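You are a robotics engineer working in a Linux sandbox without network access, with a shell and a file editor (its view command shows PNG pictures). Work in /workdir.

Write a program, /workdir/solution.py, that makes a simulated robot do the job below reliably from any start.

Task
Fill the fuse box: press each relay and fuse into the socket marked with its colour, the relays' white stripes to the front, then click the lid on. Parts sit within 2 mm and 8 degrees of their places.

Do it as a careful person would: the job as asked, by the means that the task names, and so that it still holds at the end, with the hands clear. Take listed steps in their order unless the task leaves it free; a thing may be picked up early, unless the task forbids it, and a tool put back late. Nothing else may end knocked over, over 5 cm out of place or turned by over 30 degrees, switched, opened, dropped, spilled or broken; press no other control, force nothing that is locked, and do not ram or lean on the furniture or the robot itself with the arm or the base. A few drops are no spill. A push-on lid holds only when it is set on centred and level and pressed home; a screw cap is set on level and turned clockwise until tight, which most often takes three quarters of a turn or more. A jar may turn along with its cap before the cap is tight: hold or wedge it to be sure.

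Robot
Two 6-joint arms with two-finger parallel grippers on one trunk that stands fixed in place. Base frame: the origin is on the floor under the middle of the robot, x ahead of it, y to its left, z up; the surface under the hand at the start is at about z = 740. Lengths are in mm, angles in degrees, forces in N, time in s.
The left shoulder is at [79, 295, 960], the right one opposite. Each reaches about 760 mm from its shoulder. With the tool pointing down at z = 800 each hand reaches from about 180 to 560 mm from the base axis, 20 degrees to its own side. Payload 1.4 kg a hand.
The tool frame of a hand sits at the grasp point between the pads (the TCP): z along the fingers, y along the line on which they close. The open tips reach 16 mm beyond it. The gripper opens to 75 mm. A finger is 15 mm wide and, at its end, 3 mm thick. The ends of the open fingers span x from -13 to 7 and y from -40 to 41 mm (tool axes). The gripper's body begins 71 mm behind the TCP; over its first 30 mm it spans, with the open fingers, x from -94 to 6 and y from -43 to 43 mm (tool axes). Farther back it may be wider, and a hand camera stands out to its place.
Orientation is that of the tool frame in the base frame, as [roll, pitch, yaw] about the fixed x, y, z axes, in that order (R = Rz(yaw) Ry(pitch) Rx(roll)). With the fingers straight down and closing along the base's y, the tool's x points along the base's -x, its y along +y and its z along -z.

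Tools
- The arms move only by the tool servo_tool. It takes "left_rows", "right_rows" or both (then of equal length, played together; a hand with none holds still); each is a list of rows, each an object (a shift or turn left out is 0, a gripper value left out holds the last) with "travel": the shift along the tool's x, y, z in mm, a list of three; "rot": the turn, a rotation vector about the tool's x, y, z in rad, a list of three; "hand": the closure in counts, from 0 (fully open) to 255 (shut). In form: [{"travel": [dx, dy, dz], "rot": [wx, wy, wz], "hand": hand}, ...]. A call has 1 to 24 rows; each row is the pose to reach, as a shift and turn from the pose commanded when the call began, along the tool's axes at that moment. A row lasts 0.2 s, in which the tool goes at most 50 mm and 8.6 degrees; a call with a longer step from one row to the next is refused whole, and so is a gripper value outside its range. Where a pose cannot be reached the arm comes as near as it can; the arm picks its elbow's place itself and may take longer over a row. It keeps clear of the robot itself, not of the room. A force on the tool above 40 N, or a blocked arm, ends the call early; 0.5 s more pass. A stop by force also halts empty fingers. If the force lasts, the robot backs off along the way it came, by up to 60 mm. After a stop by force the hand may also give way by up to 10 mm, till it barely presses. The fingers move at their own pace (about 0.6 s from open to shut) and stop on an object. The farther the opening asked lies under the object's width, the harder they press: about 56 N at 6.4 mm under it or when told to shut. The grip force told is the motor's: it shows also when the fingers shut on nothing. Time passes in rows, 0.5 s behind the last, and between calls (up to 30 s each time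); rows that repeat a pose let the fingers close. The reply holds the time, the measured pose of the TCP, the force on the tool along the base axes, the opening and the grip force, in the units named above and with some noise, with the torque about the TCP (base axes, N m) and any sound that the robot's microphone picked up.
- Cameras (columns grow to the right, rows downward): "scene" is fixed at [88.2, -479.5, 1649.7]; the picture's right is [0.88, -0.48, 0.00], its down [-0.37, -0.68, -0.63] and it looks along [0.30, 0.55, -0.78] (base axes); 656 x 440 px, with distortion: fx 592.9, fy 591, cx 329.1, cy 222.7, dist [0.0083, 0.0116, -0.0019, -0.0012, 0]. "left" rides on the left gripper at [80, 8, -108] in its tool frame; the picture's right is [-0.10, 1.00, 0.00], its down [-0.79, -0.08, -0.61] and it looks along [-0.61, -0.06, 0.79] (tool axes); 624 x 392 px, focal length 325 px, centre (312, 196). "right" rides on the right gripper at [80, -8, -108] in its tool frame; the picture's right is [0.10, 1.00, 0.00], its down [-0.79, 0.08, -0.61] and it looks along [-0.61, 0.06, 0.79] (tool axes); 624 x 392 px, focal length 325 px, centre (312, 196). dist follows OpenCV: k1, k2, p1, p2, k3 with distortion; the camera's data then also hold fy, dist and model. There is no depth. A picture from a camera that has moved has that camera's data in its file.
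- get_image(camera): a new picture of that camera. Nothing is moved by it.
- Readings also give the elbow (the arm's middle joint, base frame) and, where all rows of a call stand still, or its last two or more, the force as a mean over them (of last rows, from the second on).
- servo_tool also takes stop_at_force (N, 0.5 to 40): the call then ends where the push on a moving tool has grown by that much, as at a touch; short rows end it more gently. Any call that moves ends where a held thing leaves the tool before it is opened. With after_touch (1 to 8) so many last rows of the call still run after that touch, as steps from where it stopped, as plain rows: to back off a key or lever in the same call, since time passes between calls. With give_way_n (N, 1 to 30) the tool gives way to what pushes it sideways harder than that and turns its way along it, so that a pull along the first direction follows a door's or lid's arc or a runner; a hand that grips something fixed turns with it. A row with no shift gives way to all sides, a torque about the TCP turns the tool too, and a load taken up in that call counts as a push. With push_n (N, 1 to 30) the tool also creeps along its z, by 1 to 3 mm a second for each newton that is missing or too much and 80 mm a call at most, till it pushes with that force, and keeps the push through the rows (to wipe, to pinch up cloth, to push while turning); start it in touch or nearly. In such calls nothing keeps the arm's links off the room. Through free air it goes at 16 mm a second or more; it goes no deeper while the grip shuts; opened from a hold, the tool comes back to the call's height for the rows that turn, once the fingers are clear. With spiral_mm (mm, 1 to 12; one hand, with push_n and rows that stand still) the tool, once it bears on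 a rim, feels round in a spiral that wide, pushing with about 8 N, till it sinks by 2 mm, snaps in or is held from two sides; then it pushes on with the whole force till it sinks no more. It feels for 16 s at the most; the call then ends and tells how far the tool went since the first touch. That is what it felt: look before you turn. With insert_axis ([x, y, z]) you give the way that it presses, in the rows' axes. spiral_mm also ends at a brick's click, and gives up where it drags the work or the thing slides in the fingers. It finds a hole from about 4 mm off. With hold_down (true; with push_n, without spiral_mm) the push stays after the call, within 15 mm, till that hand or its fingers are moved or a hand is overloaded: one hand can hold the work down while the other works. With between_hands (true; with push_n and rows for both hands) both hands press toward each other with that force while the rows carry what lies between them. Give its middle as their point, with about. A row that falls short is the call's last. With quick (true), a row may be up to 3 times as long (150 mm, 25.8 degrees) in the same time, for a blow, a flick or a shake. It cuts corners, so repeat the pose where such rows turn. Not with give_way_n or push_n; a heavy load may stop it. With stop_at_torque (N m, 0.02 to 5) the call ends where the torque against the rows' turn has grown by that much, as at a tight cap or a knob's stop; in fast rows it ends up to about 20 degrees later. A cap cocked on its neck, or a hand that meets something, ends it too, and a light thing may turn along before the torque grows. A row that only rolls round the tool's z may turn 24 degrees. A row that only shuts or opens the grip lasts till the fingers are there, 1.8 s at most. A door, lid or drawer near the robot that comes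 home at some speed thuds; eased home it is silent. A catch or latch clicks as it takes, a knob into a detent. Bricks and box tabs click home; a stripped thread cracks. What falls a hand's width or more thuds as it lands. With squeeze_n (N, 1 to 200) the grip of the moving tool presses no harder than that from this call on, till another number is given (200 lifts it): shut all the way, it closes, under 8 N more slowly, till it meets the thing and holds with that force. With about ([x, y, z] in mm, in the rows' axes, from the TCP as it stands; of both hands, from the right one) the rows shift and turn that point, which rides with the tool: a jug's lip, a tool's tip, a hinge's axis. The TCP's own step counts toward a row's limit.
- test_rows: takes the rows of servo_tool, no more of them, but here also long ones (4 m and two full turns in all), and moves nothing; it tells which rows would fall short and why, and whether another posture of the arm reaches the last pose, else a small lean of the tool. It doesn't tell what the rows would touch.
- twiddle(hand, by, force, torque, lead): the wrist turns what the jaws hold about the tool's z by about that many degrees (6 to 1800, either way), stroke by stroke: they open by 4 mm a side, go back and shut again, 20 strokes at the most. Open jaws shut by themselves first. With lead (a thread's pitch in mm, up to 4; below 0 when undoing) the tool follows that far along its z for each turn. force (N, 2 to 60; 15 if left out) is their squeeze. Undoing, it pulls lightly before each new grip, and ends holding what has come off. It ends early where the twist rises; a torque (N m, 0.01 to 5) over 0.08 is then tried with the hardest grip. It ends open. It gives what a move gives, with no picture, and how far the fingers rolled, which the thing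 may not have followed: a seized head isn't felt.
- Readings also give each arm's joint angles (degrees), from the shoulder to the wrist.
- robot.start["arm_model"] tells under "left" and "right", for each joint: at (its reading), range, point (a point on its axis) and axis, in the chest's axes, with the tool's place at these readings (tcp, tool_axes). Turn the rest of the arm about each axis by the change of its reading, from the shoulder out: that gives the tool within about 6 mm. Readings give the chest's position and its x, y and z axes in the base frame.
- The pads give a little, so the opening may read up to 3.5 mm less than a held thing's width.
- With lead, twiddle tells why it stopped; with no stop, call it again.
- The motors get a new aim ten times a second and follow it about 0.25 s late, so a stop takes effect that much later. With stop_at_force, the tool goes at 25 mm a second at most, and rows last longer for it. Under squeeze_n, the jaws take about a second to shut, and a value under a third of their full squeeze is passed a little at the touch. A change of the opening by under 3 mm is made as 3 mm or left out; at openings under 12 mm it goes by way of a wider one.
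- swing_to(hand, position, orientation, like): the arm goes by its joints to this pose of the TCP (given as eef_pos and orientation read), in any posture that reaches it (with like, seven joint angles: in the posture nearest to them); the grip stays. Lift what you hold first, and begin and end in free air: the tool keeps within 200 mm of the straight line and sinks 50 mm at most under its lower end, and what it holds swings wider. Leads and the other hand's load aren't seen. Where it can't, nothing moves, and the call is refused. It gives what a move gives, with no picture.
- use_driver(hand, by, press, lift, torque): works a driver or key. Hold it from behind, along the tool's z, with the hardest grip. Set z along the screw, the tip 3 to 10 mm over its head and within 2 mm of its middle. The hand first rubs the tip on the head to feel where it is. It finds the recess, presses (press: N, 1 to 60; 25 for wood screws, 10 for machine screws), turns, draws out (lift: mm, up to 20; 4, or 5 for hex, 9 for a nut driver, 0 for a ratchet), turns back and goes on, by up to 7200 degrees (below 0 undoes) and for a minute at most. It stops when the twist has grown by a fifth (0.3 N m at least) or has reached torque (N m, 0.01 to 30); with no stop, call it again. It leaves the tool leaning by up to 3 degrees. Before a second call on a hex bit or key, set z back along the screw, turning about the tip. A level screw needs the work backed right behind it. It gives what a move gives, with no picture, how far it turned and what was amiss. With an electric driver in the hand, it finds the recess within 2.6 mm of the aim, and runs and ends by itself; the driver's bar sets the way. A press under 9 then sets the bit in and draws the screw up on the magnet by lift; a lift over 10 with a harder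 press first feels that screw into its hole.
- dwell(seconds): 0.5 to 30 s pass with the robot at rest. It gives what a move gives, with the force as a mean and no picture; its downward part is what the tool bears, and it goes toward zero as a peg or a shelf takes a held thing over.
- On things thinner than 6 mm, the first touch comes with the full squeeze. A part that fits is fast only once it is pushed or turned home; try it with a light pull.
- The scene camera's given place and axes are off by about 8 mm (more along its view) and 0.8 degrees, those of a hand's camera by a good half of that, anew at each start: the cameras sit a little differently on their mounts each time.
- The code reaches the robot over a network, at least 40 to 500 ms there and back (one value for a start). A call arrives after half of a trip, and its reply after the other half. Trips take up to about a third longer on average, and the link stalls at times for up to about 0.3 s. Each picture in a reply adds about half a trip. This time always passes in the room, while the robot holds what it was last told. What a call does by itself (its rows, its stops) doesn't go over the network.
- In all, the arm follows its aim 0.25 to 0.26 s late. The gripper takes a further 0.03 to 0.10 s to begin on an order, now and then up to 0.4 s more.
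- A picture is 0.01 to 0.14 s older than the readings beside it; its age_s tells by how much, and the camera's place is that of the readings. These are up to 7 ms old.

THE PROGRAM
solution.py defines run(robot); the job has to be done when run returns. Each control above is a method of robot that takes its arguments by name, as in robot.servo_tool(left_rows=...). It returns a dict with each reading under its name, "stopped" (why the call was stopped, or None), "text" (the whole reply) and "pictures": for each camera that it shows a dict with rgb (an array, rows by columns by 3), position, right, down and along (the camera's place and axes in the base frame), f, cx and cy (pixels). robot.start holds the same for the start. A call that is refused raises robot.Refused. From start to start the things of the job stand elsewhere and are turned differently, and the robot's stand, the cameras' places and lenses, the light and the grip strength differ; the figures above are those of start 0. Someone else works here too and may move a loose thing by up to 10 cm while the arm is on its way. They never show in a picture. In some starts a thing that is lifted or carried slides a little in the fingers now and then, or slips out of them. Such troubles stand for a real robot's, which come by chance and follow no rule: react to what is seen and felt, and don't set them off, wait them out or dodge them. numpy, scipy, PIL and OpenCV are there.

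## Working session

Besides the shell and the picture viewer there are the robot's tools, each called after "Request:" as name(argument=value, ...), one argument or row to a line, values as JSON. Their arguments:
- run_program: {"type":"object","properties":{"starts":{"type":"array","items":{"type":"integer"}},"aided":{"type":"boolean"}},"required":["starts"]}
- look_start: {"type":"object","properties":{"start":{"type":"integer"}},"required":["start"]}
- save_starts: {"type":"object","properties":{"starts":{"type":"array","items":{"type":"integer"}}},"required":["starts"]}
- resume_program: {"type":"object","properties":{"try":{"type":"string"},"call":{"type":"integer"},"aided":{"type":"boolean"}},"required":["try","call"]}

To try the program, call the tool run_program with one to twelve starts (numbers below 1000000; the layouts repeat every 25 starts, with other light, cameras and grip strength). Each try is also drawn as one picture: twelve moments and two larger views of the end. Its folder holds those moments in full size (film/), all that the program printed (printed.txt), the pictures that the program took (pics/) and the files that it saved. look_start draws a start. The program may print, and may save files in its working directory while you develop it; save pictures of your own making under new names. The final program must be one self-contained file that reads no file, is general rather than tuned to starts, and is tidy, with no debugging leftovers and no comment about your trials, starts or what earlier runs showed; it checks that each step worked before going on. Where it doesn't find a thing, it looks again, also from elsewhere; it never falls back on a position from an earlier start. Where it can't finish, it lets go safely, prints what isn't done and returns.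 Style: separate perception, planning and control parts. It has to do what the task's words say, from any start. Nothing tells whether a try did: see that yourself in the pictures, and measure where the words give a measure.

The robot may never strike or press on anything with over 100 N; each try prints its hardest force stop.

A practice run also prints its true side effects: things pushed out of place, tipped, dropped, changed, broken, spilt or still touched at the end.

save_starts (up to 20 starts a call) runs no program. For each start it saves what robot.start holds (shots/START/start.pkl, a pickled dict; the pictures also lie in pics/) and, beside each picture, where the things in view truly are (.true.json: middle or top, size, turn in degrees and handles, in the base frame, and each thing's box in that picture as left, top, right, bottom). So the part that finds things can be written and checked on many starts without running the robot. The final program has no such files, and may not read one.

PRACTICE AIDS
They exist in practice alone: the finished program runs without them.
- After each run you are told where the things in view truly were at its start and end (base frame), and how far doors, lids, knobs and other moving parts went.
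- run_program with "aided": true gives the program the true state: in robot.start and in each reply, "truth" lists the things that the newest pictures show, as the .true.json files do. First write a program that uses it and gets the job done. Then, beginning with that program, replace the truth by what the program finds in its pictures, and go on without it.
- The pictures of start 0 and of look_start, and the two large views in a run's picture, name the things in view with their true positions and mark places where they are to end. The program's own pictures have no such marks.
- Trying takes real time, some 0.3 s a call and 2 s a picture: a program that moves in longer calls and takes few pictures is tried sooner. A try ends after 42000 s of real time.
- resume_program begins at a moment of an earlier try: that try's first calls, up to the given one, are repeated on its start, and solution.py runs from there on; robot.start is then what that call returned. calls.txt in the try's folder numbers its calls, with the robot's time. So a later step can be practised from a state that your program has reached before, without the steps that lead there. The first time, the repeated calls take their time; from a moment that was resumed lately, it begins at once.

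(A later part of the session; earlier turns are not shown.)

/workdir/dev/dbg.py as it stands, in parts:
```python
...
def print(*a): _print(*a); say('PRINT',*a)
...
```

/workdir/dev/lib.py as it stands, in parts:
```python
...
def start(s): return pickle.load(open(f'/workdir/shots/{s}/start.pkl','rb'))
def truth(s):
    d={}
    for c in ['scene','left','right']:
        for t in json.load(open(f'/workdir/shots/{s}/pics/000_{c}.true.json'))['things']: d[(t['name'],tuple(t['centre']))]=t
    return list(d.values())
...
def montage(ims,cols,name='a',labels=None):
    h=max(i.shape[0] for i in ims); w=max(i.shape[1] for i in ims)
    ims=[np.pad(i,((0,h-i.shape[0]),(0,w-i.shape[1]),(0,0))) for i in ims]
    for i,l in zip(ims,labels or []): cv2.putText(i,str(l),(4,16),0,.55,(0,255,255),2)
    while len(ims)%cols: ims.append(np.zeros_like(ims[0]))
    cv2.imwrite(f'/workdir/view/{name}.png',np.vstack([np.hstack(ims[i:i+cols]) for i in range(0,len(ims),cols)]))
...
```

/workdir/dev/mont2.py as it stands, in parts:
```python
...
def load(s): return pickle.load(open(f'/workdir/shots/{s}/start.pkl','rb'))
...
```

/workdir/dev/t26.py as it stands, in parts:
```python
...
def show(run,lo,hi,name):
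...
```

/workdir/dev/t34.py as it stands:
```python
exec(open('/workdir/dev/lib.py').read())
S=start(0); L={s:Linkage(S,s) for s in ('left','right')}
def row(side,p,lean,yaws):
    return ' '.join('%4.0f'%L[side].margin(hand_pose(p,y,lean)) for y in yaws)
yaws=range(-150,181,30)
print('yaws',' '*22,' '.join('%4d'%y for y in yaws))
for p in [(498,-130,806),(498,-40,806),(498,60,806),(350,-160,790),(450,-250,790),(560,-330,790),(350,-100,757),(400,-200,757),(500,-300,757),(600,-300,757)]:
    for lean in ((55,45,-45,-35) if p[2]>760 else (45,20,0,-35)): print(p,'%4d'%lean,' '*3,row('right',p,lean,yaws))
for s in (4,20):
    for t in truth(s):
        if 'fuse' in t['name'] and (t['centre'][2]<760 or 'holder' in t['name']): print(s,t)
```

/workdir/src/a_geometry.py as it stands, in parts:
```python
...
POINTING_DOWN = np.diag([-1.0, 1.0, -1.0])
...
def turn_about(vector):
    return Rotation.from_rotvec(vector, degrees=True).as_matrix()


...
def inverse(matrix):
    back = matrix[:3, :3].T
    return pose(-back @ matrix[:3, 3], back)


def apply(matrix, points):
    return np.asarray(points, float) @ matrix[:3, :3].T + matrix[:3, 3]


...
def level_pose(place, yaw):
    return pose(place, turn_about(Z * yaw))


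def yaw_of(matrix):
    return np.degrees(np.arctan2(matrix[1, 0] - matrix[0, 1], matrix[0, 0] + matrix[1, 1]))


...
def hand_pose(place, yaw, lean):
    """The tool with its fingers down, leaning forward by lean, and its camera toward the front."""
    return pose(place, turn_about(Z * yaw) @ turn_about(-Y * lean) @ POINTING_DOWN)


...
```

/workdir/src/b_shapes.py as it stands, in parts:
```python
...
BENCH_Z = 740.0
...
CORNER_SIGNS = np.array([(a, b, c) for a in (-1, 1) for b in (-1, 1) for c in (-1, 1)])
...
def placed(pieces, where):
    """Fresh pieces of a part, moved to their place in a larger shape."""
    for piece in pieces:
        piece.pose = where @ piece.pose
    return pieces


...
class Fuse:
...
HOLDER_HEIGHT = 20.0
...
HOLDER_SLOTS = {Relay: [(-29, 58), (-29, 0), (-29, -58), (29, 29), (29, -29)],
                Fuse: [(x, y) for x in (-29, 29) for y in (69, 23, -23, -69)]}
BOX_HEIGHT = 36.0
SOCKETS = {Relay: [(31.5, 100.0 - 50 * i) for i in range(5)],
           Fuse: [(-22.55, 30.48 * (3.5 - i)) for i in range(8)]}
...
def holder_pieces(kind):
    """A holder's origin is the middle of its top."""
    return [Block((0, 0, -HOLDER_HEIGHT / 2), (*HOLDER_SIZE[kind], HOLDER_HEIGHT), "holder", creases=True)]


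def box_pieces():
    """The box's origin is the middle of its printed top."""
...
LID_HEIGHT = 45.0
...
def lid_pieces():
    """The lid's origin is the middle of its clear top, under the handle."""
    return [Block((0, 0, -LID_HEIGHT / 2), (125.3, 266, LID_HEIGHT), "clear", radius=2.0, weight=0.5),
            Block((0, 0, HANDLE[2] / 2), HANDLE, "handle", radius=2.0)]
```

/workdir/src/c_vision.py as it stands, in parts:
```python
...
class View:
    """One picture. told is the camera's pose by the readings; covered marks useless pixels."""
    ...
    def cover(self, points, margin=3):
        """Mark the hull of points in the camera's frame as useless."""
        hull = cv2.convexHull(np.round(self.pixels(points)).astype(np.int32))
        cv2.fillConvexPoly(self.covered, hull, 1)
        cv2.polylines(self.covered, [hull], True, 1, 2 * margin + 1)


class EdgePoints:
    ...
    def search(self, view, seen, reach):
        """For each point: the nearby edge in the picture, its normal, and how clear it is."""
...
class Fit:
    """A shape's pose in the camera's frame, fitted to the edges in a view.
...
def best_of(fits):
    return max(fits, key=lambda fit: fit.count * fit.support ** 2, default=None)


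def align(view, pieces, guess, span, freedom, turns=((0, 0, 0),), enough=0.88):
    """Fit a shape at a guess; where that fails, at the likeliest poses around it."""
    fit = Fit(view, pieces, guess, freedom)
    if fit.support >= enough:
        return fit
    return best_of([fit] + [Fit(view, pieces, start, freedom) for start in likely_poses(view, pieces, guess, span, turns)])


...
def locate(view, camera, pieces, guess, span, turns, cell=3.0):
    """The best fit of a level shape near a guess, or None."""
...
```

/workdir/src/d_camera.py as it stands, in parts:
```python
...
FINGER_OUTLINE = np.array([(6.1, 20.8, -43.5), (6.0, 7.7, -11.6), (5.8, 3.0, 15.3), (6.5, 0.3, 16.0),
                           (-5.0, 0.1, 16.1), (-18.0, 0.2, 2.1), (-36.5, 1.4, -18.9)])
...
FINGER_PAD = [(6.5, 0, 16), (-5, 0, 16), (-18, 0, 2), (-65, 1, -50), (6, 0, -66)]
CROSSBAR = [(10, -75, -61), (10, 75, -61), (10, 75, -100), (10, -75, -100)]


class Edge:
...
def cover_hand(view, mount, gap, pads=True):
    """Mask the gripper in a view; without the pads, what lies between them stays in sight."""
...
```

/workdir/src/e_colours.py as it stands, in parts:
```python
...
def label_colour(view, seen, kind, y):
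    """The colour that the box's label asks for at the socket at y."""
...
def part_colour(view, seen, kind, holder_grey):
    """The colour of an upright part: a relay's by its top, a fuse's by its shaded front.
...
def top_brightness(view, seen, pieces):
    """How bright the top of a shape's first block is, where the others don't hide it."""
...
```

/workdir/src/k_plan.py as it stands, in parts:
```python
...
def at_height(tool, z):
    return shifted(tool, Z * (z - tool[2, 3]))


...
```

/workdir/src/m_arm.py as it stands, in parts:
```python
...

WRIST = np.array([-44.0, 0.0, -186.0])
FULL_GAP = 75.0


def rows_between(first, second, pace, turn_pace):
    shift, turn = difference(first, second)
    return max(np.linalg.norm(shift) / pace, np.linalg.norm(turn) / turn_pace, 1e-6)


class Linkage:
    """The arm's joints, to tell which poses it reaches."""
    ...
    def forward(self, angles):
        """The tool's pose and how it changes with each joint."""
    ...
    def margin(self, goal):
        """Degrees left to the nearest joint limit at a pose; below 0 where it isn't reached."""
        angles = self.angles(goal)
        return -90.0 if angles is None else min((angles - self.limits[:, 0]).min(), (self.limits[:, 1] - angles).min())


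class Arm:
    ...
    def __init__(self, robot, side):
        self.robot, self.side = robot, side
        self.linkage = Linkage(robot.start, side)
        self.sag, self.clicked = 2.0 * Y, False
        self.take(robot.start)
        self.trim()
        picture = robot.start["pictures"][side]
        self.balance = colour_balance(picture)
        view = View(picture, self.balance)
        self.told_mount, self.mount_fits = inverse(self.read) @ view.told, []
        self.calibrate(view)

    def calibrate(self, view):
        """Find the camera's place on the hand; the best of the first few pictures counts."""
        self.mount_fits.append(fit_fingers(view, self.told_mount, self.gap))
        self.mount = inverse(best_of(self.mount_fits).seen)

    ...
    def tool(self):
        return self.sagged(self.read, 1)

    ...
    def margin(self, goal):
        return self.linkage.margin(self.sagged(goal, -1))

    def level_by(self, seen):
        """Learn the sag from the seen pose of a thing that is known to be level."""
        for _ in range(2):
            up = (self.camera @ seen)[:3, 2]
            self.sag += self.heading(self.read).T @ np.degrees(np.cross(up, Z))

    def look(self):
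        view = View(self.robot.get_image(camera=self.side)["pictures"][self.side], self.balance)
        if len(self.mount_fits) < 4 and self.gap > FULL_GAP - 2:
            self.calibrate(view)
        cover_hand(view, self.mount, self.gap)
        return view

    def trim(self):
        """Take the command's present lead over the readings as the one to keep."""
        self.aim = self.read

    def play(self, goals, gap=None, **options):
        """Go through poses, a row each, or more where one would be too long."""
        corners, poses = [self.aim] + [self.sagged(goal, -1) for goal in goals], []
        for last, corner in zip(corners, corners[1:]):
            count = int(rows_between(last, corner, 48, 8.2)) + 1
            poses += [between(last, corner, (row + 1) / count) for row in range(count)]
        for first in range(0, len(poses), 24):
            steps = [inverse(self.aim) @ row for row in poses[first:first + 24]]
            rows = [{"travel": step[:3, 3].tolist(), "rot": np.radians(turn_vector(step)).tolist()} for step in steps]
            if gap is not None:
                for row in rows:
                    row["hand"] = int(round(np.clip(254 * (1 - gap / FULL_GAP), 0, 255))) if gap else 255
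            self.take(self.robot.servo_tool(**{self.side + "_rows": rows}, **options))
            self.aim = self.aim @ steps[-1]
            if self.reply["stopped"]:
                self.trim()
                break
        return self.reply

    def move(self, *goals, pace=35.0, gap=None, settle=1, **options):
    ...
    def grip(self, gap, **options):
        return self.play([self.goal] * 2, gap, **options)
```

View /workdir/start0/pics/000_scene.png

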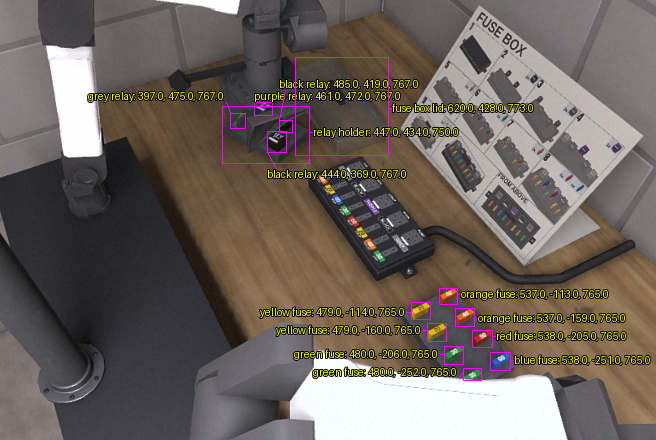

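```bash
cd /workdir && ls shots; ls dev; cat > dev/t36.py <<'E'
exec(open('/workdir/dev/lib.py').read())
ims=[];lab=[]
for s in (4,29,54,20,45,70):
    S=start(s)
    for c in ('scene','right'):
        ims.append(S['pictures'][c]['rgb'][:,:,::-1].copy()); lab.append(f'{s} {c}')
    for t in truth(s):
        if 'fuse' in t['name'] and (t['centre'][2]<760 or 'holder' in t['name'] or 'box' in t['name']): print(s,t['name'],t['centre'],t.get('yaw'),t.get('tilt'))
montage([ims[0],ims[1],ims[6],ims[7]],2,labels=[lab[0],lab[1],lab[6],lab[7]])
E
python3 dev/t36.py
```

```text
0
1
10
11
12
13
14
15
16
17
18
19
2
20
21
22
23
24
25
27
29
3
36
4
45
5
54
6
7
70
8
9
bundle.py
dbg.py
dig.py
e1.py
e2.py
e3.py
ent.py
ent2.py
head.py
kin.py
lib.py
lying.pkl
map.pkl
mk.sh
mm.py
mont.py
mont2.py
t1.py
t10.py
t11.py
t12.py
t13.py
t14.py
t15.py
t16.py
t17.py
t18.py
t19.py
t2.py
t20.py
t21.py
t22.py
t23.py
t24.py
t25.py
t26.py
t27.py
t28.py
t29.py
t3.py
t30.py
t31.py
t32.py
t33.py
t34.py
t35.py
t36.py
t37.py
t4.py
t5.py
t6.py
t7.py
t8.py
t9.py
var.py
x0.py
x1.py
x1h.py
x2.py
x3.py
x4.py
x5.py
z_ent.py
z_push.py
4 orange fuse [589.0, -62.0, 744.0] -55.0 90
4 fuse box lid [590.0, 429.0, 773.0] -82.0 0
29 orange fuse [589.0, -62.0, 744.0] -55.0 90
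29 fuse box lid [590.0, 429.0, 773.0] -82.0 0
54 orange fuse [589.0, -62.0, 744.0] -55.0 90
54 fuse box lid [590.0, 429.0, 773.0] -82.0 0
54 fuse holder [353.0, -88.0, 750.0] -59.0 0
20 yellow fuse [483.0, -224.0, 744.0] 29.0 90
20 fuse box lid [627.0, 308.0, 773.0] -91.0 0
45 yellow fuse [483.0, -224.0, 744.0] 29.0 90
45 fuse box lid [627.0, 308.0, 773.0] -91.0 0
70 yellow fuse [483.0, -224.0, 744.0] 29.0 90
70 fuse box lid [627.0, 308.0, 773.0] -91.0 0
```

View /workdir/view/a.png

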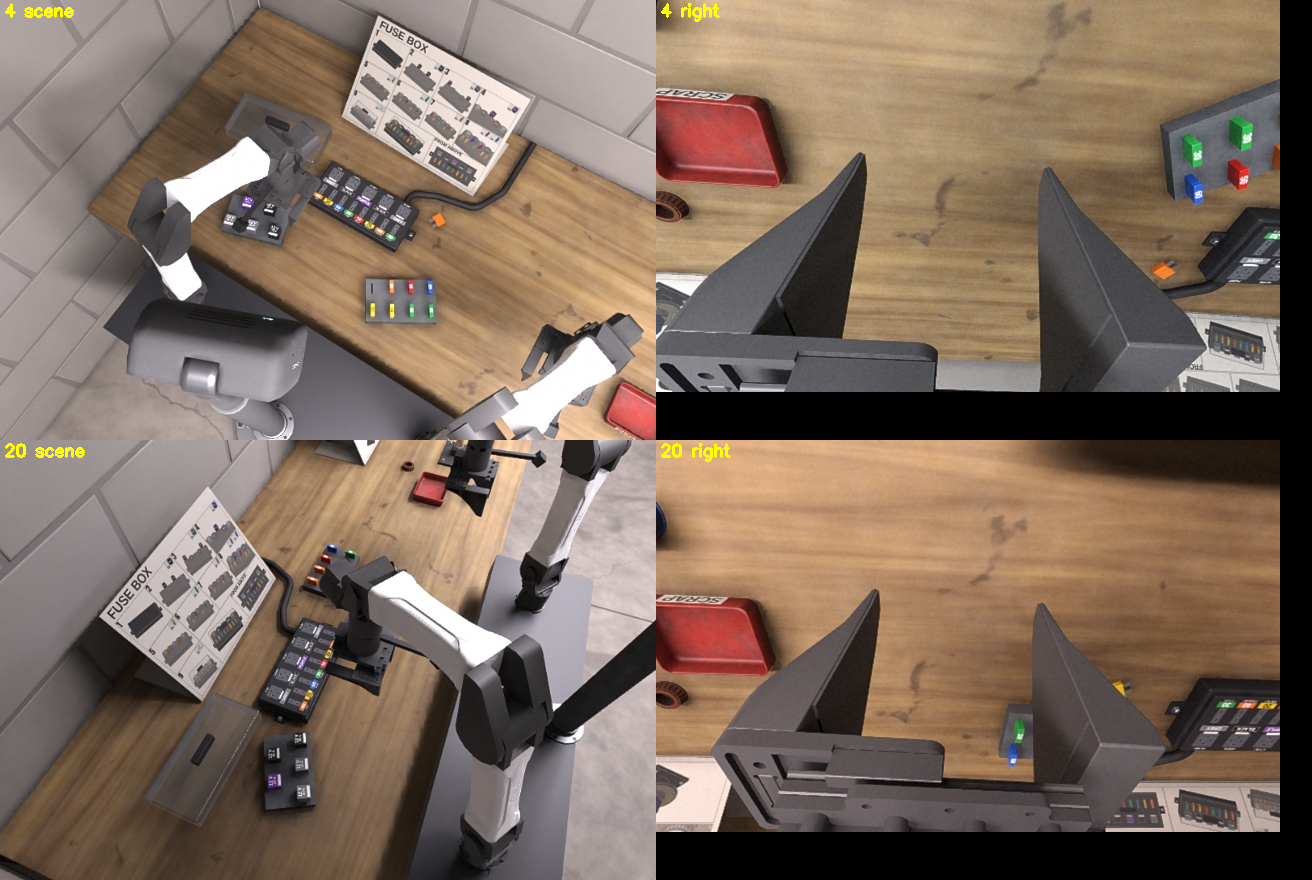

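```bash
cd /workdir && python3 dev/t34.py | head -44; cat > dev/t38.py <<'E'
exec(open('/workdir/dev/lib.py').read())
S=start(0); L=Linkage(S,'right'); print(L.limits.T, L.rest)
t=time.time(); [L.margin(hand_pose((400,-200,800),y,20)) for y in range(-90,90,10)]; print((time.time()-t)/18)
names={}
for s in range(25):
    for t in truth(s): names.setdefault(t['name'],[]).append(t['centre']+[t.get('yaw',0)]+list(t.get('size',[0,0,0])))
for n,v in names.items():
    v=np.array(v,float); print(n,len(v),v.min(0),v.max(0))
E
python3 dev/t38.py; grep -h REPLY runs/01[789]*/trace.txt runs/017*/printed.txt 2>/dev/null | sed 's/^\[[^]]*\]//' | sed 's/[0-9.-]\+/N/g' | sort | uniq -c | sort -rn | head -20
```

```text
yaws                        -150 -120  -90  -60  -30    0   30   60   90  120  150  180
(498, -130, 806)   55      -90  -90  -90   20   41   50   47   50   34  -17  -90  -90
(498, -130, 806)   45      -90  -90  -90   25   50   59   57   57   43    2  -90  -90
(498, -130, 806)  -45      -53  -18   24  -90  -90  -90  -90  -90  -90   29   -1  -85
(498, -130, 806)  -35      -52  -16   22    4  -90  -90  -90  -90  -90   32   -1  -86
(498, -40, 806)   55      -90  -90  -90  -90   37   57   57   59   37  -90  -90  -90
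(498, -40, 806)   45      -90  -90  -90   -2   46   63   68   64   47    3  -90  -90
(498, -40, 806)  -45      -63  -31    8  -90  -90  -90  -90  -90  -90  -90   10  -94
(498, -40, 806)  -35      -63  -29    8  -90  -90  -90  -90  -90  -90  -90   10  -97
(498, 60, 806)   55      -90  -90  -90  -90   32   51   69   67   43  -90  -90  -90
(498, 60, 806)   45      -90  -90  -90  -90   23   58   71   69   51  -90  -90  -90
(498, 60, 806)  -45      -71  -42   -6  -90  -90  -90  -90  -90  -90  -90   20 -103
(498, 60, 806)  -35      -72  -40   -4  -90  -90  -90  -90  -90  -90  -90   19 -106
(350, -160, 790)   55      -60  -47  -28    3   35   15   11   19   33   -8  -34  -73
(350, -160, 790)   45      -60  -42  -20   13   38   23   19   26   43    2  -27  -77
(350, -160, 790)  -45      -56  -15   30   33    7  -11  -17   -6   14   43   18  -97
(350, -160, 790)  -35      -56  -14   26   40   18    4    0    7   24   48   15  -98
(450, -250, 790)   55      -90  -35   -8   34   37   28   31   39   13  -24  -90  -90
(450, -250, 790)   45      -49  -28    2   42   44   36   39   48   20  -15  -39  -66
(450, -250, 790)  -45      -35    6   40   -0  -90  -90  -90  -90   20   27  -16  -70
(450, -250, 790)  -35      -34    5   42   12  -90  -90  -90   -2   28   24  -15  -71
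(560, -330, 790)   55      -90  -90    8   38   60   55   55   35  -90  -90  -90  -90
(560, -330, 790)   45      -90  -90   16   48   66   65   61   45    1  -90  -90  -90
(560, -330, 790)  -45      -26   15  -90  -90  -90  -90  -90  -90    9    5  -34  -59
(560, -330, 790)  -35      -24   14  -90  -90  -90  -90  -90  -90   17    5  -32  -58
(350, -100, 757)   45      -65  -47  -26    3   44   32   25   29   43   15  -19  -83
(350, -100, 757)   20      -66  -39  -10   20   52   53   51   52   56   30   -1  -94
(350, -100, 757)    0      -67  -33   -0   31   54   51   50   51   53   40    9 -101
(350, -100, 757)  -35      -68  -28   12   48   23    3   -8   -2   16   41   24 -108
(400, -200, 757)   45      -54  -35  -10   27   38   27   27   37   31   -7  -33  -71
(400, -200, 757)   20      -50  -22    8   40   55   52   52   54   43   11  -19  -77
(400, -200, 757)    0      -46  -13   19   48   52   50   50   52   51   21  -10  -81
(400, -200, 757)  -35      -44   -4   34   33    9   -7   -8    7   30   38   -0  -83
(500, -300, 757)   45      -90  -21   12   46   53   47   53   46   12  -21  -90  -90
(500, -300, 757)   20      -34   -5   26   56   66   70   66   56   26   -5  -34  -62
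(500, -300, 757)    0      -29    3   34   38   35   33   35   38   34    3  -29  -62
(500, -300, 757)  -35      -26   12   32  -90  -90  -90  -90  -90   32   12  -26  -62
(600, -300, 757)   45      -90  -90  -90   47   64   69   64   47  -90  -90  -90  -90
(600, -300, 757)   20      -90  -90  -90   31   45   49   45   31  -90  -90  -90  -90
(600, -300, 757)    0      -29    2  -90  -90  -90  -90  -90  -90  -90    2  -29  -62
(600, -300, 757)  -35      -29    8  -90  -90  -90  -90  -90  -90  -90    8  -29  -62
4 {'name': 'orange fuse', 'centre': [589.0, -62.0, 744.0], 'size': [9.0, 30.0, 34.0], 'yaw': -55.0, 'tilt': 90, 'foot_top_z': [740.0, 749.0], 'box': [495, 260, 525, 279]}
20 {'name': 'yellow fuse', 'centre': [483.0, -224.0, 744.0], 'size': [9.0, 30.0, 34.0], 'yaw': 29.0, 'tilt': 90, 'foot_top_z': [740.0, 749.0], 'box': [457, 241, 477, 257]}
[[-148.  -88.    2.  -88.    2. -118.]
 [ 173.  118.  175.   88.  178.  118.]] [-26.79   5.6  101.53  73.01  90.42 -26.54]
0.0007942120234171549
grey relay 49 [ 291.  169.  767. -112.   28.   28.   38.] [454. 475. 767. -52.  28.  28.  38.]
black relay 50 [ 334.  112.  767. -112.   28.   28.   38.] [501. 419. 767. -52.  28.  28.  38.]
purple relay 24 [ 356.  184.  767. -112.   28.   28.   38.] [505. 472. 767. -52.  28.  28.  38.]
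orange fuse 50 [ 364. -364.  744. -127.    9.   30.   34.] [617. -54. 765. -53.   9.  30.  34.]
yellow fuse 50 [ 292. -342.  744. -127.    9.   30.   34.] [560. -44. 765.  29.   9.  30.  34.]
blue fuse 25 [ 347. -449.  765. -127.    9.   30.   34.] [ 643. -132.  765.  -53.    9.   30.   34.]
green fuse 50 [ 294. -427.  765. -127.    9.   30.   34.] [ 588. -123.  765.  -53.    9.   30.   34.]
red fuse 25 [ 365. -406.  765. -127.    9.   30.   34.] [629. -93. 765. -53.   9.  30.  34.]
fuse box lid 25 [ 561.  220.  773. -101.  266.  126.   66.] [630. 429. 773.  71. 266. 126.  66.]
relay holder 25 [ 344.  162.  750. -112.  160.  104.   20.] [473. 434. 750. -52. 160. 104.  20.]
scrap tray 8 [ 405. -770.  754.  -90.  130.  100.   28.] [ 405. -670.  754.  -90.  130.  100.   28.]
fuse holder 17 [ 343. -374.  750. -127.  170.  106.   20.] [ 553. -160.  750.  -53.  170.  106.   20.]
    161  REPLY ['heard: snap']
     31  REPLY ["left hand out of reach, approached as far as the arm can: row N (row N: the arm can't take that pose from this posture; short by N mm and N degrees)"]
     29  REPLY ['stopped in row N (left hand): the arm was blocked; the commanded pose is now the measured one']
     27  REPLY ['stopped in row N (left hand): the force on the tool passed its limit at N N (the readings are from after the stop); the commanded pose is now the measured one']
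     10  REPLY ['heard: thud']
     10  REPLY ["right hand out of reach, approached as far as the arm can: row N (row N: the arm would meet the robot's body; short by N mm and N degrees)"]
      7  REPLY ['left hand out of reach, approached as far as the arm can: row N (row N: joint N at its end (N is at the shoulder); short by N mm and N degrees)']
      6  REPLY ['left hand out of reach, approached as far as the arm can: row N (row N: the arm is stretched; short by N mm and N degrees)']
      6  REPLY ["left hand out of reach, approached as far as the arm can: row N (row N: the arm would meet the robot's body; short by N mm and N degrees)"]
      5  REPLY ['left hand out of reach, approached as far as the arm can: row N (row N: joint N, N at its end (N is at the shoulder); short by N mm and N degrees)']
      3  REPLY ['stopped in row N (right hand): the arm was blocked; the commanded pose is now the measured one']
      2  REPLY ['heard: pop']
      1  REPLY ['stopped in row N (right hand): the held thing left the tool; the commanded pose is now the measured one']
      1  REPLY ['heard: thud', 'stopped in row N (left hand): the force on the tool passed its limit at N N (the readings are from after the stop); the commanded pose is now the measured one']
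      1  REPLY ["left hand out of reach, approached as far as the arm can: row N (row N: the arm can't take that pose from this posture; short by N mm and N degrees)", 'stopped in row N (left hand): the force on the tool passed its limit at N N (the readings are from after the stop); the commanded pose is now the measured one']
```

```bash
cd /workdir && python3 dev/t35.py
```

```text
017_start8 177 grey relay [430.0, 424.0, 754.0] 176.0 90 4 210
017_start8 440 orange fuse [493.0, 57.0, 780.0] -160.0 90 14 139
017_start8 460 black relay [533.0, 319.0, 798.0] -72.0 90 2 131
017_start8 466 black relay [470.0, -29.0, 860.0] -79.0 92 1 124
017_start8 468 black relay [474.0, -28.0, 839.0] -78.0 90 1 125
017_start9 96 grey relay [564.0, -74.0, 797.0] -87.0 31 1 126
017_start9 98 grey relay [562.0, -78.0, 794.0] -83.0 31 1 118
017_start9 373 grey relay [690.0, -61.0, 754.0] 166.0 90 27 248
017_start11 233 grey relay [687.0, 6.0, 754.0] -84.0 90 25 264
017_start11 319 black relay [617.0, -44.0, 758.0] -100.0 52 28 202
017_start11 463 purple relay [488.0, 295.0, 759.0] -93.0 180 1 200
017_start12 167 grey relay [501.0, 4.0, 795.0] -90.0 42 1 93
017_start12 177 grey relay [471.0, -50.0, 790.0] -4.0 90 2 125
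017_start12 259 black relay [613.0, 28.0, 754.0] -179.0 90 15 175
017_start12 284 black relay [546.0, -96.0, 790.0] 90.0 90 8 123
017_start12 327 grey relay [487.0, -37.0, 790.0] 170.0 90 2 174
017_start13 233 grey relay [693.0, 30.0, 754.0] -173.0 90 29 265
017_start13 249 black relay [692.0, -6.0, 754.0] 89.0 90 12 278
017_start14 425 orange fuse [542.0, -309.0, 775.0] -109.0 90 2 141
017_start14 432 orange fuse [539.0, -313.0, 775.0] -96.0 90 2 139
017_start15 256 grey relay [699.0, 16.0, 759.0] -82.0 180 19 260
017_start15 258 black relay [709.0, -27.0, 754.0] -3.0 90 8 285
017_start15 299 grey relay [700.0, 17.0, 759.0] -82.0 180 8 309
017_start16 231 grey relay [696.0, 36.0, 759.0] -81.0 180 17 278
017_start17 238 grey relay [688.0, 31.0, 754.0] -92.0 90 9 258
017_start17 276 grey relay [682.0, 62.0, 754.0] -145.0 90 19 249
017_start17 276 black relay [686.0, 18.0, 754.0] 155.0 90 17 256
017_start17 272 black relay [502.0, 9.0, 790.0] -42.0 90 2 144
017_start17 340 black relay [508.0, 11.0, 790.0] -71.0 90 13 94
017_start17 350 black relay [506.0, 12.0, 790.0] -71.0 90 3 99
017_start18 376 grey relay [502.0, 36.0, 791.0] -93.0 43 20 139
017_start18 272 black relay [684.0, -121.0, 754.0] -34.0 90 26 267
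017_start18 376 orange fuse [496.0, -15.0, 780.0] -90.0 90 4 142
017_start19 175 grey relay [632.0, -159.0, 754.0] 75.0 90 16 217
017_start19 179 black relay [682.0, 46.0, 754.0] -29.0 90 3 360
017_start19 184 black relay [671.0, -6.0, 754.0] 157.0 90 4 266
018_start9 393 blue fuse [498.0, 51.0, 780.0] -107.0 90 1 152
018_start9 395 blue fuse [500.0, 53.0, 780.0] 38.0 90 1 140
018_start9 405 blue fuse [504.0, 57.0, 780.0] 17.0 90 3 147
018_start9 415 blue fuse [505.0, 60.0, 780.0] 43.0 90 12 149
018_start9 501 blue fuse [510.0, 69.0, 780.0] 98.0 90 21 154
```

View /workdir/view/a.png

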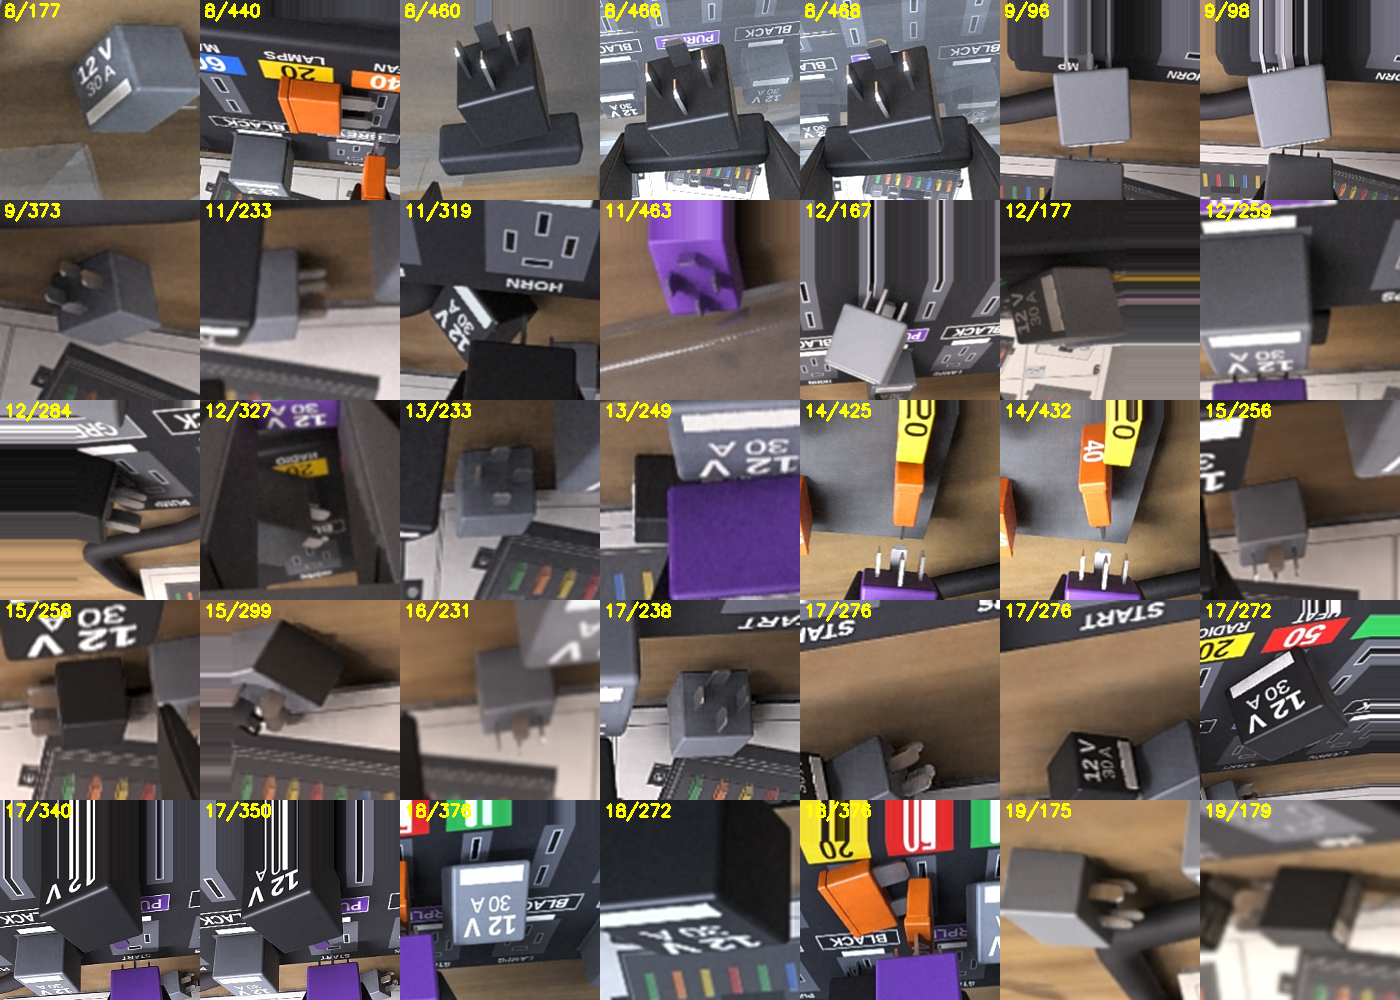

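```bash
cd /workdir && mkdir -p keep/src019 && cp src/*.py keep/src019/ && cat > src/f_things.py <<'E'
# ======================================================================================
# Perception: what stands where
# ======================================================================================

LOOSE_RISE = 8.0
ALL_TURNS = np.arange(-49, 50, 7)


class Seat:
    """A socket or a holder's slot.

    label is the colour that a socket asks for, holds that of the part in it, rise how far that part is above home.
    """

    def __init__(self, thing, kind, place):
        self.thing, self.kind, self.place = thing, kind, place
        self.label, self.holds, self.rise, self.fast = None, None, 0.0, False

    def __str__(self):
        number = [seat for seat in self.thing.seats if seat.kind is self.kind].index(self) + 1
        return f"{self.kind.name} place {number} from the left ({self.label})"

    @property
    def done(self):
        return self.fast and self.holds == self.label

    def takes(self, source):
        """Whether the part in another seat, or loose in this one, is to end here."""
        wanted = source.kind is self.kind and source.holds == self.label and not source.done
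        return wanted and (source is self if source.holds == source.label else not self.holds)

    def local(self, rise=None):
        return pose((*self.place, self.rise if rise is None else rise))

    def pose(self, arm, rise=None):
        return self.thing.pose(arm) @ self.local(rise)


class Thing:
    """Something that stands level. Each arm keeps its own sighting: the pose, and its sag at that time."""
    known = True

    def __init__(self, name, expected):
        self.name, self.latest, self.height = name, expected, expected[2, 3]
        self.seats, self.sightings = [], {}

    def body(self):
        raise NotImplementedError

    def read(self, view, fit):
        """Note what a view tells of its seats."""

    def pieces(self, without=None):
        parts = [placed(seat.kind.pieces(seat.holds), seat.local())
                 for seat in self.seats if seat.holds and seat is not without]
        return sum(parts, self.body())

    def pose(self, arm):
        return self.sightings[arm.side][0] if arm.side in self.sightings else self.latest

    def keep(self, arm, place):
        """Keep an arm's sighting; the other arm's is void if the thing has moved."""
        if np.linalg.norm((place - self.pose(arm))[:3, 3]) > 35:
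            self.sightings.clear()
        self.latest = place
        self.sightings[arm.side] = place, arm.sag.copy()

    def attend(self, arm):
        """Give the arm the sag that goes with its sighting."""
        if arm.side in self.sightings:
            arm.sag = self.sightings[arm.side][1].copy()

    def fit(self, arm, view, span=130.0, without=None):
        """Its fit in a view, at its last pose or else within span of that; None where it doesn't show."""
        pieces, guess = self.pieces(without), self.pose(arm)
        fit = align(view, pieces, inverse(arm.camera) @ guess, (14, 14, 14), (8, 8, 8, 2, 2, 2))
        if span and (fit.support < 0.85 or arm.side not in self.sightings):
            fit = best_of(filter(None, [fit, locate(view, arm.camera, pieces, guess, span, ALL_TURNS - yaw_of(guess))]))
        place = arm.camera @ fit.seen
        plausible = abs(place[2, 3] - self.height) < 30 and place[2, 2] > np.cos(np.radians(9))
        return fit if plausible and fit.support > 0.65 and fit.count > 60 else None

    def sight(self, arm, view, **options):
        """Fit it in a view and keep the result."""
        fit = self.fit(arm, view, **options)
        if fit:
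            arm.level_by(fit.seen)
            self.keep(arm, arm.camera @ fit.seen)
        return fit


class Box(Thing):
    def __init__(self):
        super().__init__("fuse box", pose((520, 40, BENCH_Z + BOX_HEIGHT)))
        self.seats = [Seat(self, kind, place) for kind in (Relay, Fuse) for place in SOCKETS[kind]]

    def body(self):
        return box_pieces()

    @property
    def known(self):
        return all(seat.label for seat in self.seats)

    def read(self, view, fit):
        for seat in self.seats:
            seat.label = seat.label or label_colour(view, fit.seen, seat.kind, seat.place[1])


class Holder(Thing):
    def __init__(self, kind):
        super().__init__(kind.name + " holder", pose((440, 280 if kind is Relay else -230, BENCH_Z + HOLDER_HEIGHT)))
        self.kind, self.seats = kind, [Seat(self, kind, place) for place in HOLDER_SLOTS[kind]]
        self.doubt(self.seats)

    def body(self):
        return holder_pieces(self.kind)

    def doubt(self, seats):
        """Have these slots read anew."""
        for seat in seats:
            seat.holds = "some " + self.kind.name

    @property
    def known(self):
        return all(seat.holds in (None, *self.kind.colours) for seat in self.seats)

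    def read(self, view, fit):
        grey = top_brightness(view, fit.seen, self.pieces())
        for seat in self.seats:
            if grey and seat.holds not in (None, *self.kind.colours):
                colour = part_colour(view, fit.seen @ seat.local(), self.kind, grey)
                if colour is not None:
                    seat.holds = colour or None


class Lid(Thing):
    def __init__(self):
        super().__init__("lid", pose((590, 330, BENCH_Z + LID_HEIGHT)))
        self.fast = False

    def body(self):
        return lid_pieces()


class Load:
    """What a hand holds. grip is its pose in the tool frame; it may slide down and turn about the closing line."""
    SLIDES = [pose(Z * slide, turn_about(Y * turn)) for slide in (0, -4, 4, -8, 8, -12) for turn in (0, -7, 7)]

    def __init__(self, name, pieces, width, grip):
        across = level_pose((0, 0, 0), 90 * np.round(np.degrees(np.arctan2(-grip[1, 0], grip[1, 1])) / 90))
        pitch = np.degrees(np.arctan2(-grip[0, 2], -grip[2, 2]))
        squared = pose(grip[:3, 3] * (1, 0, 1), turn_about(Y * pitch) @ POINTING_DOWN)
        self.first = self.grip = squared @ inverse(across)
        self.pivot = across @ pose(inverse(squared)[:3, 3])
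        self.name, self.pieces, self.width = name, placed(pieces, inverse(self.pivot)), width

    def track(self, arm, view):
        """Find it between the fingers and mask it in the view."""
        cover_hand(view, arm.mount, self.width + 1, pads=False)
        guess = inverse(arm.mount) @ self.first @ self.pivot
        fit = max((Fit(view, self.pieces, guess, (1.2, 1, 4, 1, 3.5, 1), (5, 3, 2, 2), slide) for slide in self.SLIDES),
                  key=lambda fit: fit.count * fit.support - fit.strain)
        if fit.support > 0.55:
            self.grip = arm.mount @ fit.seen @ inverse(self.pivot)
        cover_hand(view, arm.mount, arm.gap)
        if self.pieces[0].colour != "clear":
            corners = apply(self.pivot, self.pieces[0].corners())
            view.cover(apply(inverse(arm.mount) @ self.grip, np.r_[corners, corners * (0.8, 0.8, 1) - Z * Fuse.pins]))
        return fit

    def tool_for(self, place):
        return place @ inverse(self.grip)

    @property
    def clearance(self):
        """How far the fingertips are above its origin."""
        return apply(inverse(self.grip), FINGER_OUTLINE[3:5])[:, 2].min()


E
python3 - <<'E'
import re
p='/workdir/src/m_arm.py'
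s=open(p).read()
s=s.replace('''WRIST = np.array([-44.0, 0.0, -186.0])
FULL_GAP = 75.0

''','''WRIST = np.array([-44.0, 0.0, -186.0])
FULL_GAP = 75.0
TRUNK_FRONT = 180.0


class Setback(Exception):
    """A step didn't work."""

''')
s=s.replace('''        """Degrees left to the nearest joint limit at a pose; below 0 where it isn't reached."""
        angles = self.angles(goal)
        return -90.0 if angles is None else min((angles - self.limits[:, 0]).min(), (self.limits[:, 1] - angles).min())
''','''        """Degrees left to the nearest joint limit at a pose, fewer near the trunk; below 0 where it isn't reached."""
        angles = self.angles(goal)
        if angles is None:
            return -90.0
        low = [x - TRUNK_FRONT for x, y, z in apply(goal, HAND_CORNERS) if abs(y) < 440 and z < 920]
        return min((angles - self.limits[:, 0]).min(), (self.limits[:, 1] - angles).min(), 3 * min(low, default=90))

    def sweep(self, first, second):
        """Poses on the joints' own way from one pose to another, none lower than these."""
        start, end = self.angles(first), self.angles(second)
        if start is None or end is None:
            return []
        poses = [self.forward(start + share * (end - start))[0] for share in np.linspace(0, 1, 7)[1:-1]]
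        return [at_height(tool, max(tool[2, 3], min(first[2, 3], second[2, 3]))) for tool in poses]
''')
s=s.replace('''        self.sag, self.clicked = 2.0 * Y, False
''','''        self.sag, self.load, self.clicked = 2.0 * Y, None, False
''')
s=s.replace('''    def look(self):
        view = View(self.robot.get_image(camera=self.side)["pictures"][self.side], self.balance)
        if len(self.mount_fits) < 4 and self.gap > FULL_GAP - 2:
            self.calibrate(view)
        cover_hand(view, self.mount, self.gap)
        return view
''','''    def look(self):
        """A view from the hand, with the hand and its load masked."""
        view = View(self.robot.get_image(camera=self.side)["pictures"][self.side], self.balance)
        if len(self.mount_fits) < 4 and self.gap > FULL_GAP - 2:
            self.calibrate(view)
        cover_hand(view, self.mount, self.gap)
        if self.load:
            self.load.track(self, view)
        return view
''')
s=s.replace('''        """Go through poses, a row each, or more where one would be too long."""''','''        """Go through poses, a row each, or more where one would be too long; true if nothing stopped the arm."""''')
s=s.replace('''            if self.reply["stopped"]:
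                self.trim()
                break
        return self.reply
''','''            stopped = self.reply["stopped"] or "out of reach" in self.reply["text"]
            if stopped:
                self.trim()
            if self.load and (self.gap < self.load.width - 4 or "left the tool" in str(stopped)):
                lost, self.load = self.load, None
                raise Setback(f"the {lost.name} slipped out of the fingers")
            if stopped:
                return False
        return True
''')
open(p,'w').write(s)
p='/workdir/src/d_camera.py'
s=open(p).read()
s=s.replace('''CROSSBAR = [(10, -75, -61), (10, 75, -61), (10, 75, -100), (10, -75, -100)]
''','''CROSSBAR = [(10, -75, -61), (10, 75, -61), (10, 75, -100), (10, -75, -100)]
HAND_CORNERS = np.r_[(80, 0, -108) + CORNER_SIGNS * (11, 18, 11), (-44, 0, -86) + CORNER_SIGNS * (50, 43, 15)]
''')
open(p,'w').write(s)
E
cat > dev/t39.py <<'E'
exec(open('/workdir/dev/lib.py').read())
out,S=pickle.load(open('/workdir/dev/map.pkl','rb'))
print(len(out)); 
for o in out[:6]: print(o)
E
python3 dev/t39.py; cat dev/t37.py | head -30; ls runs/019*/map.pkl
```

```text
315
exec(open('/workdir/dev/lib.py').read())
import re
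from collections import Counter
D={}
for s in (12,13):
    out,S=pickle.load(open(f'/workdir/runs/019_start{s}/map.pkl','rb'))
    for y,z,lean,yaw,t in out: D[y,z,lean,yaw]=t
print(S['chest position'])
LK=Linkage(S,'left'); C=Counter(); pts=[]
for (y,z,lean,yaw),t in sorted(D.items(),key=lambda kv:(kv[0][2],kv[0][3],kv[0][1],kv[0][0])):
    m=re.search(r'\(row (\d+): ([^;]*);',t)
    C[m and re.sub(r'\d','',m[2])]+=1
    if m and 'body' in m[2]:
        x=430-10*(int(m[1])-1); T=hand_pose((x+5,y,z),yaw,lean); a=LK.angles(T)
        pts.append((y,z,lean,yaw,x,int(m[1])))
        if z==785 or len(pts)%6==0: print(y,z,lean,yaw,'x',x,'cam',apply(T,(80,8,-108)),'wrist',apply(T,WRIST),'q',None if a is None else a.round(0))
print(C)
pickle.dump((D,S),open('/workdir/dev/map.pkl','wb'))
runs/019_start12/map.pkl
runs/019_start13/map.pkl
runs/019_start15/map.pkl
runs/019_start18/map.pkl
runs/019_start19/map.pkl
runs/019_start9/map.pklTraceback (most recent call last):
  File "/workdir/dev/t39.py", line 4, in <module>
    for o in out[:6]: print(o)
             ~~~^^^^
KeyError: slice(None, 6, None)
```

```bash
cd /workdir && cat > dev/t39.py <<'E'
exec(open('/workdir/dev/lib.py').read())
import re
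D,S=pickle.load(open('/workdir/dev/map.pkl','rb'))
LK=Linkage(S,'left'); bad=[];good=[]
for (y,z,lean,yaw),t in D.items():
    m=re.search(r'\(row (\d+): ([^;]*);',t)
    xs=np.arange(430,195,-10)
    n=int(m[1])-1 if m else len(xs)
    if m and 'body' in m[2]: bad.append((LK.margin(hand_pose((xs[n],y,z),yaw,lean)),y,z,lean,yaw,xs[n]))
    if n>0: good.append((LK.margin(hand_pose((xs[n-1],y,z),yaw,lean)),y,z,lean,yaw,xs[n-1],m and m[2][:30]))
bad.sort(reverse=True); print(len(bad)); [print(np.round(b)) for b in bad[:12]]
print(np.percentile([b[0] for b in bad],[0,10,50,90,100]))
E
python3 dev/t39.py
```

```text
213
[ 41. 150. 860.   0. -90. 200.]
[ 38.  50. 860.   0. -90. 200.]
[ 34. 290. 860.   0.   0. 220.]
[ 32. 360. 860.   0.  60. 200.]
[ 31. 220. 860.   0. -90. 200.]
[ 28. 220. 860.   0.  60. 200.]
[ 27. 290. 860.   0.  60. 200.]
[ 27. 360. 860. -36.  90. 210.]
[ 26. 360. 860.  20.  30. 250.]
[ 26. 290. 860.  20.   0. 260.]
[ 26. 220. 860.  20. -30. 240.]
[ 25. 290. 860.   0. -90. 200.]
[-340.7  -111.22  -48.64   -9.     41.13]
```

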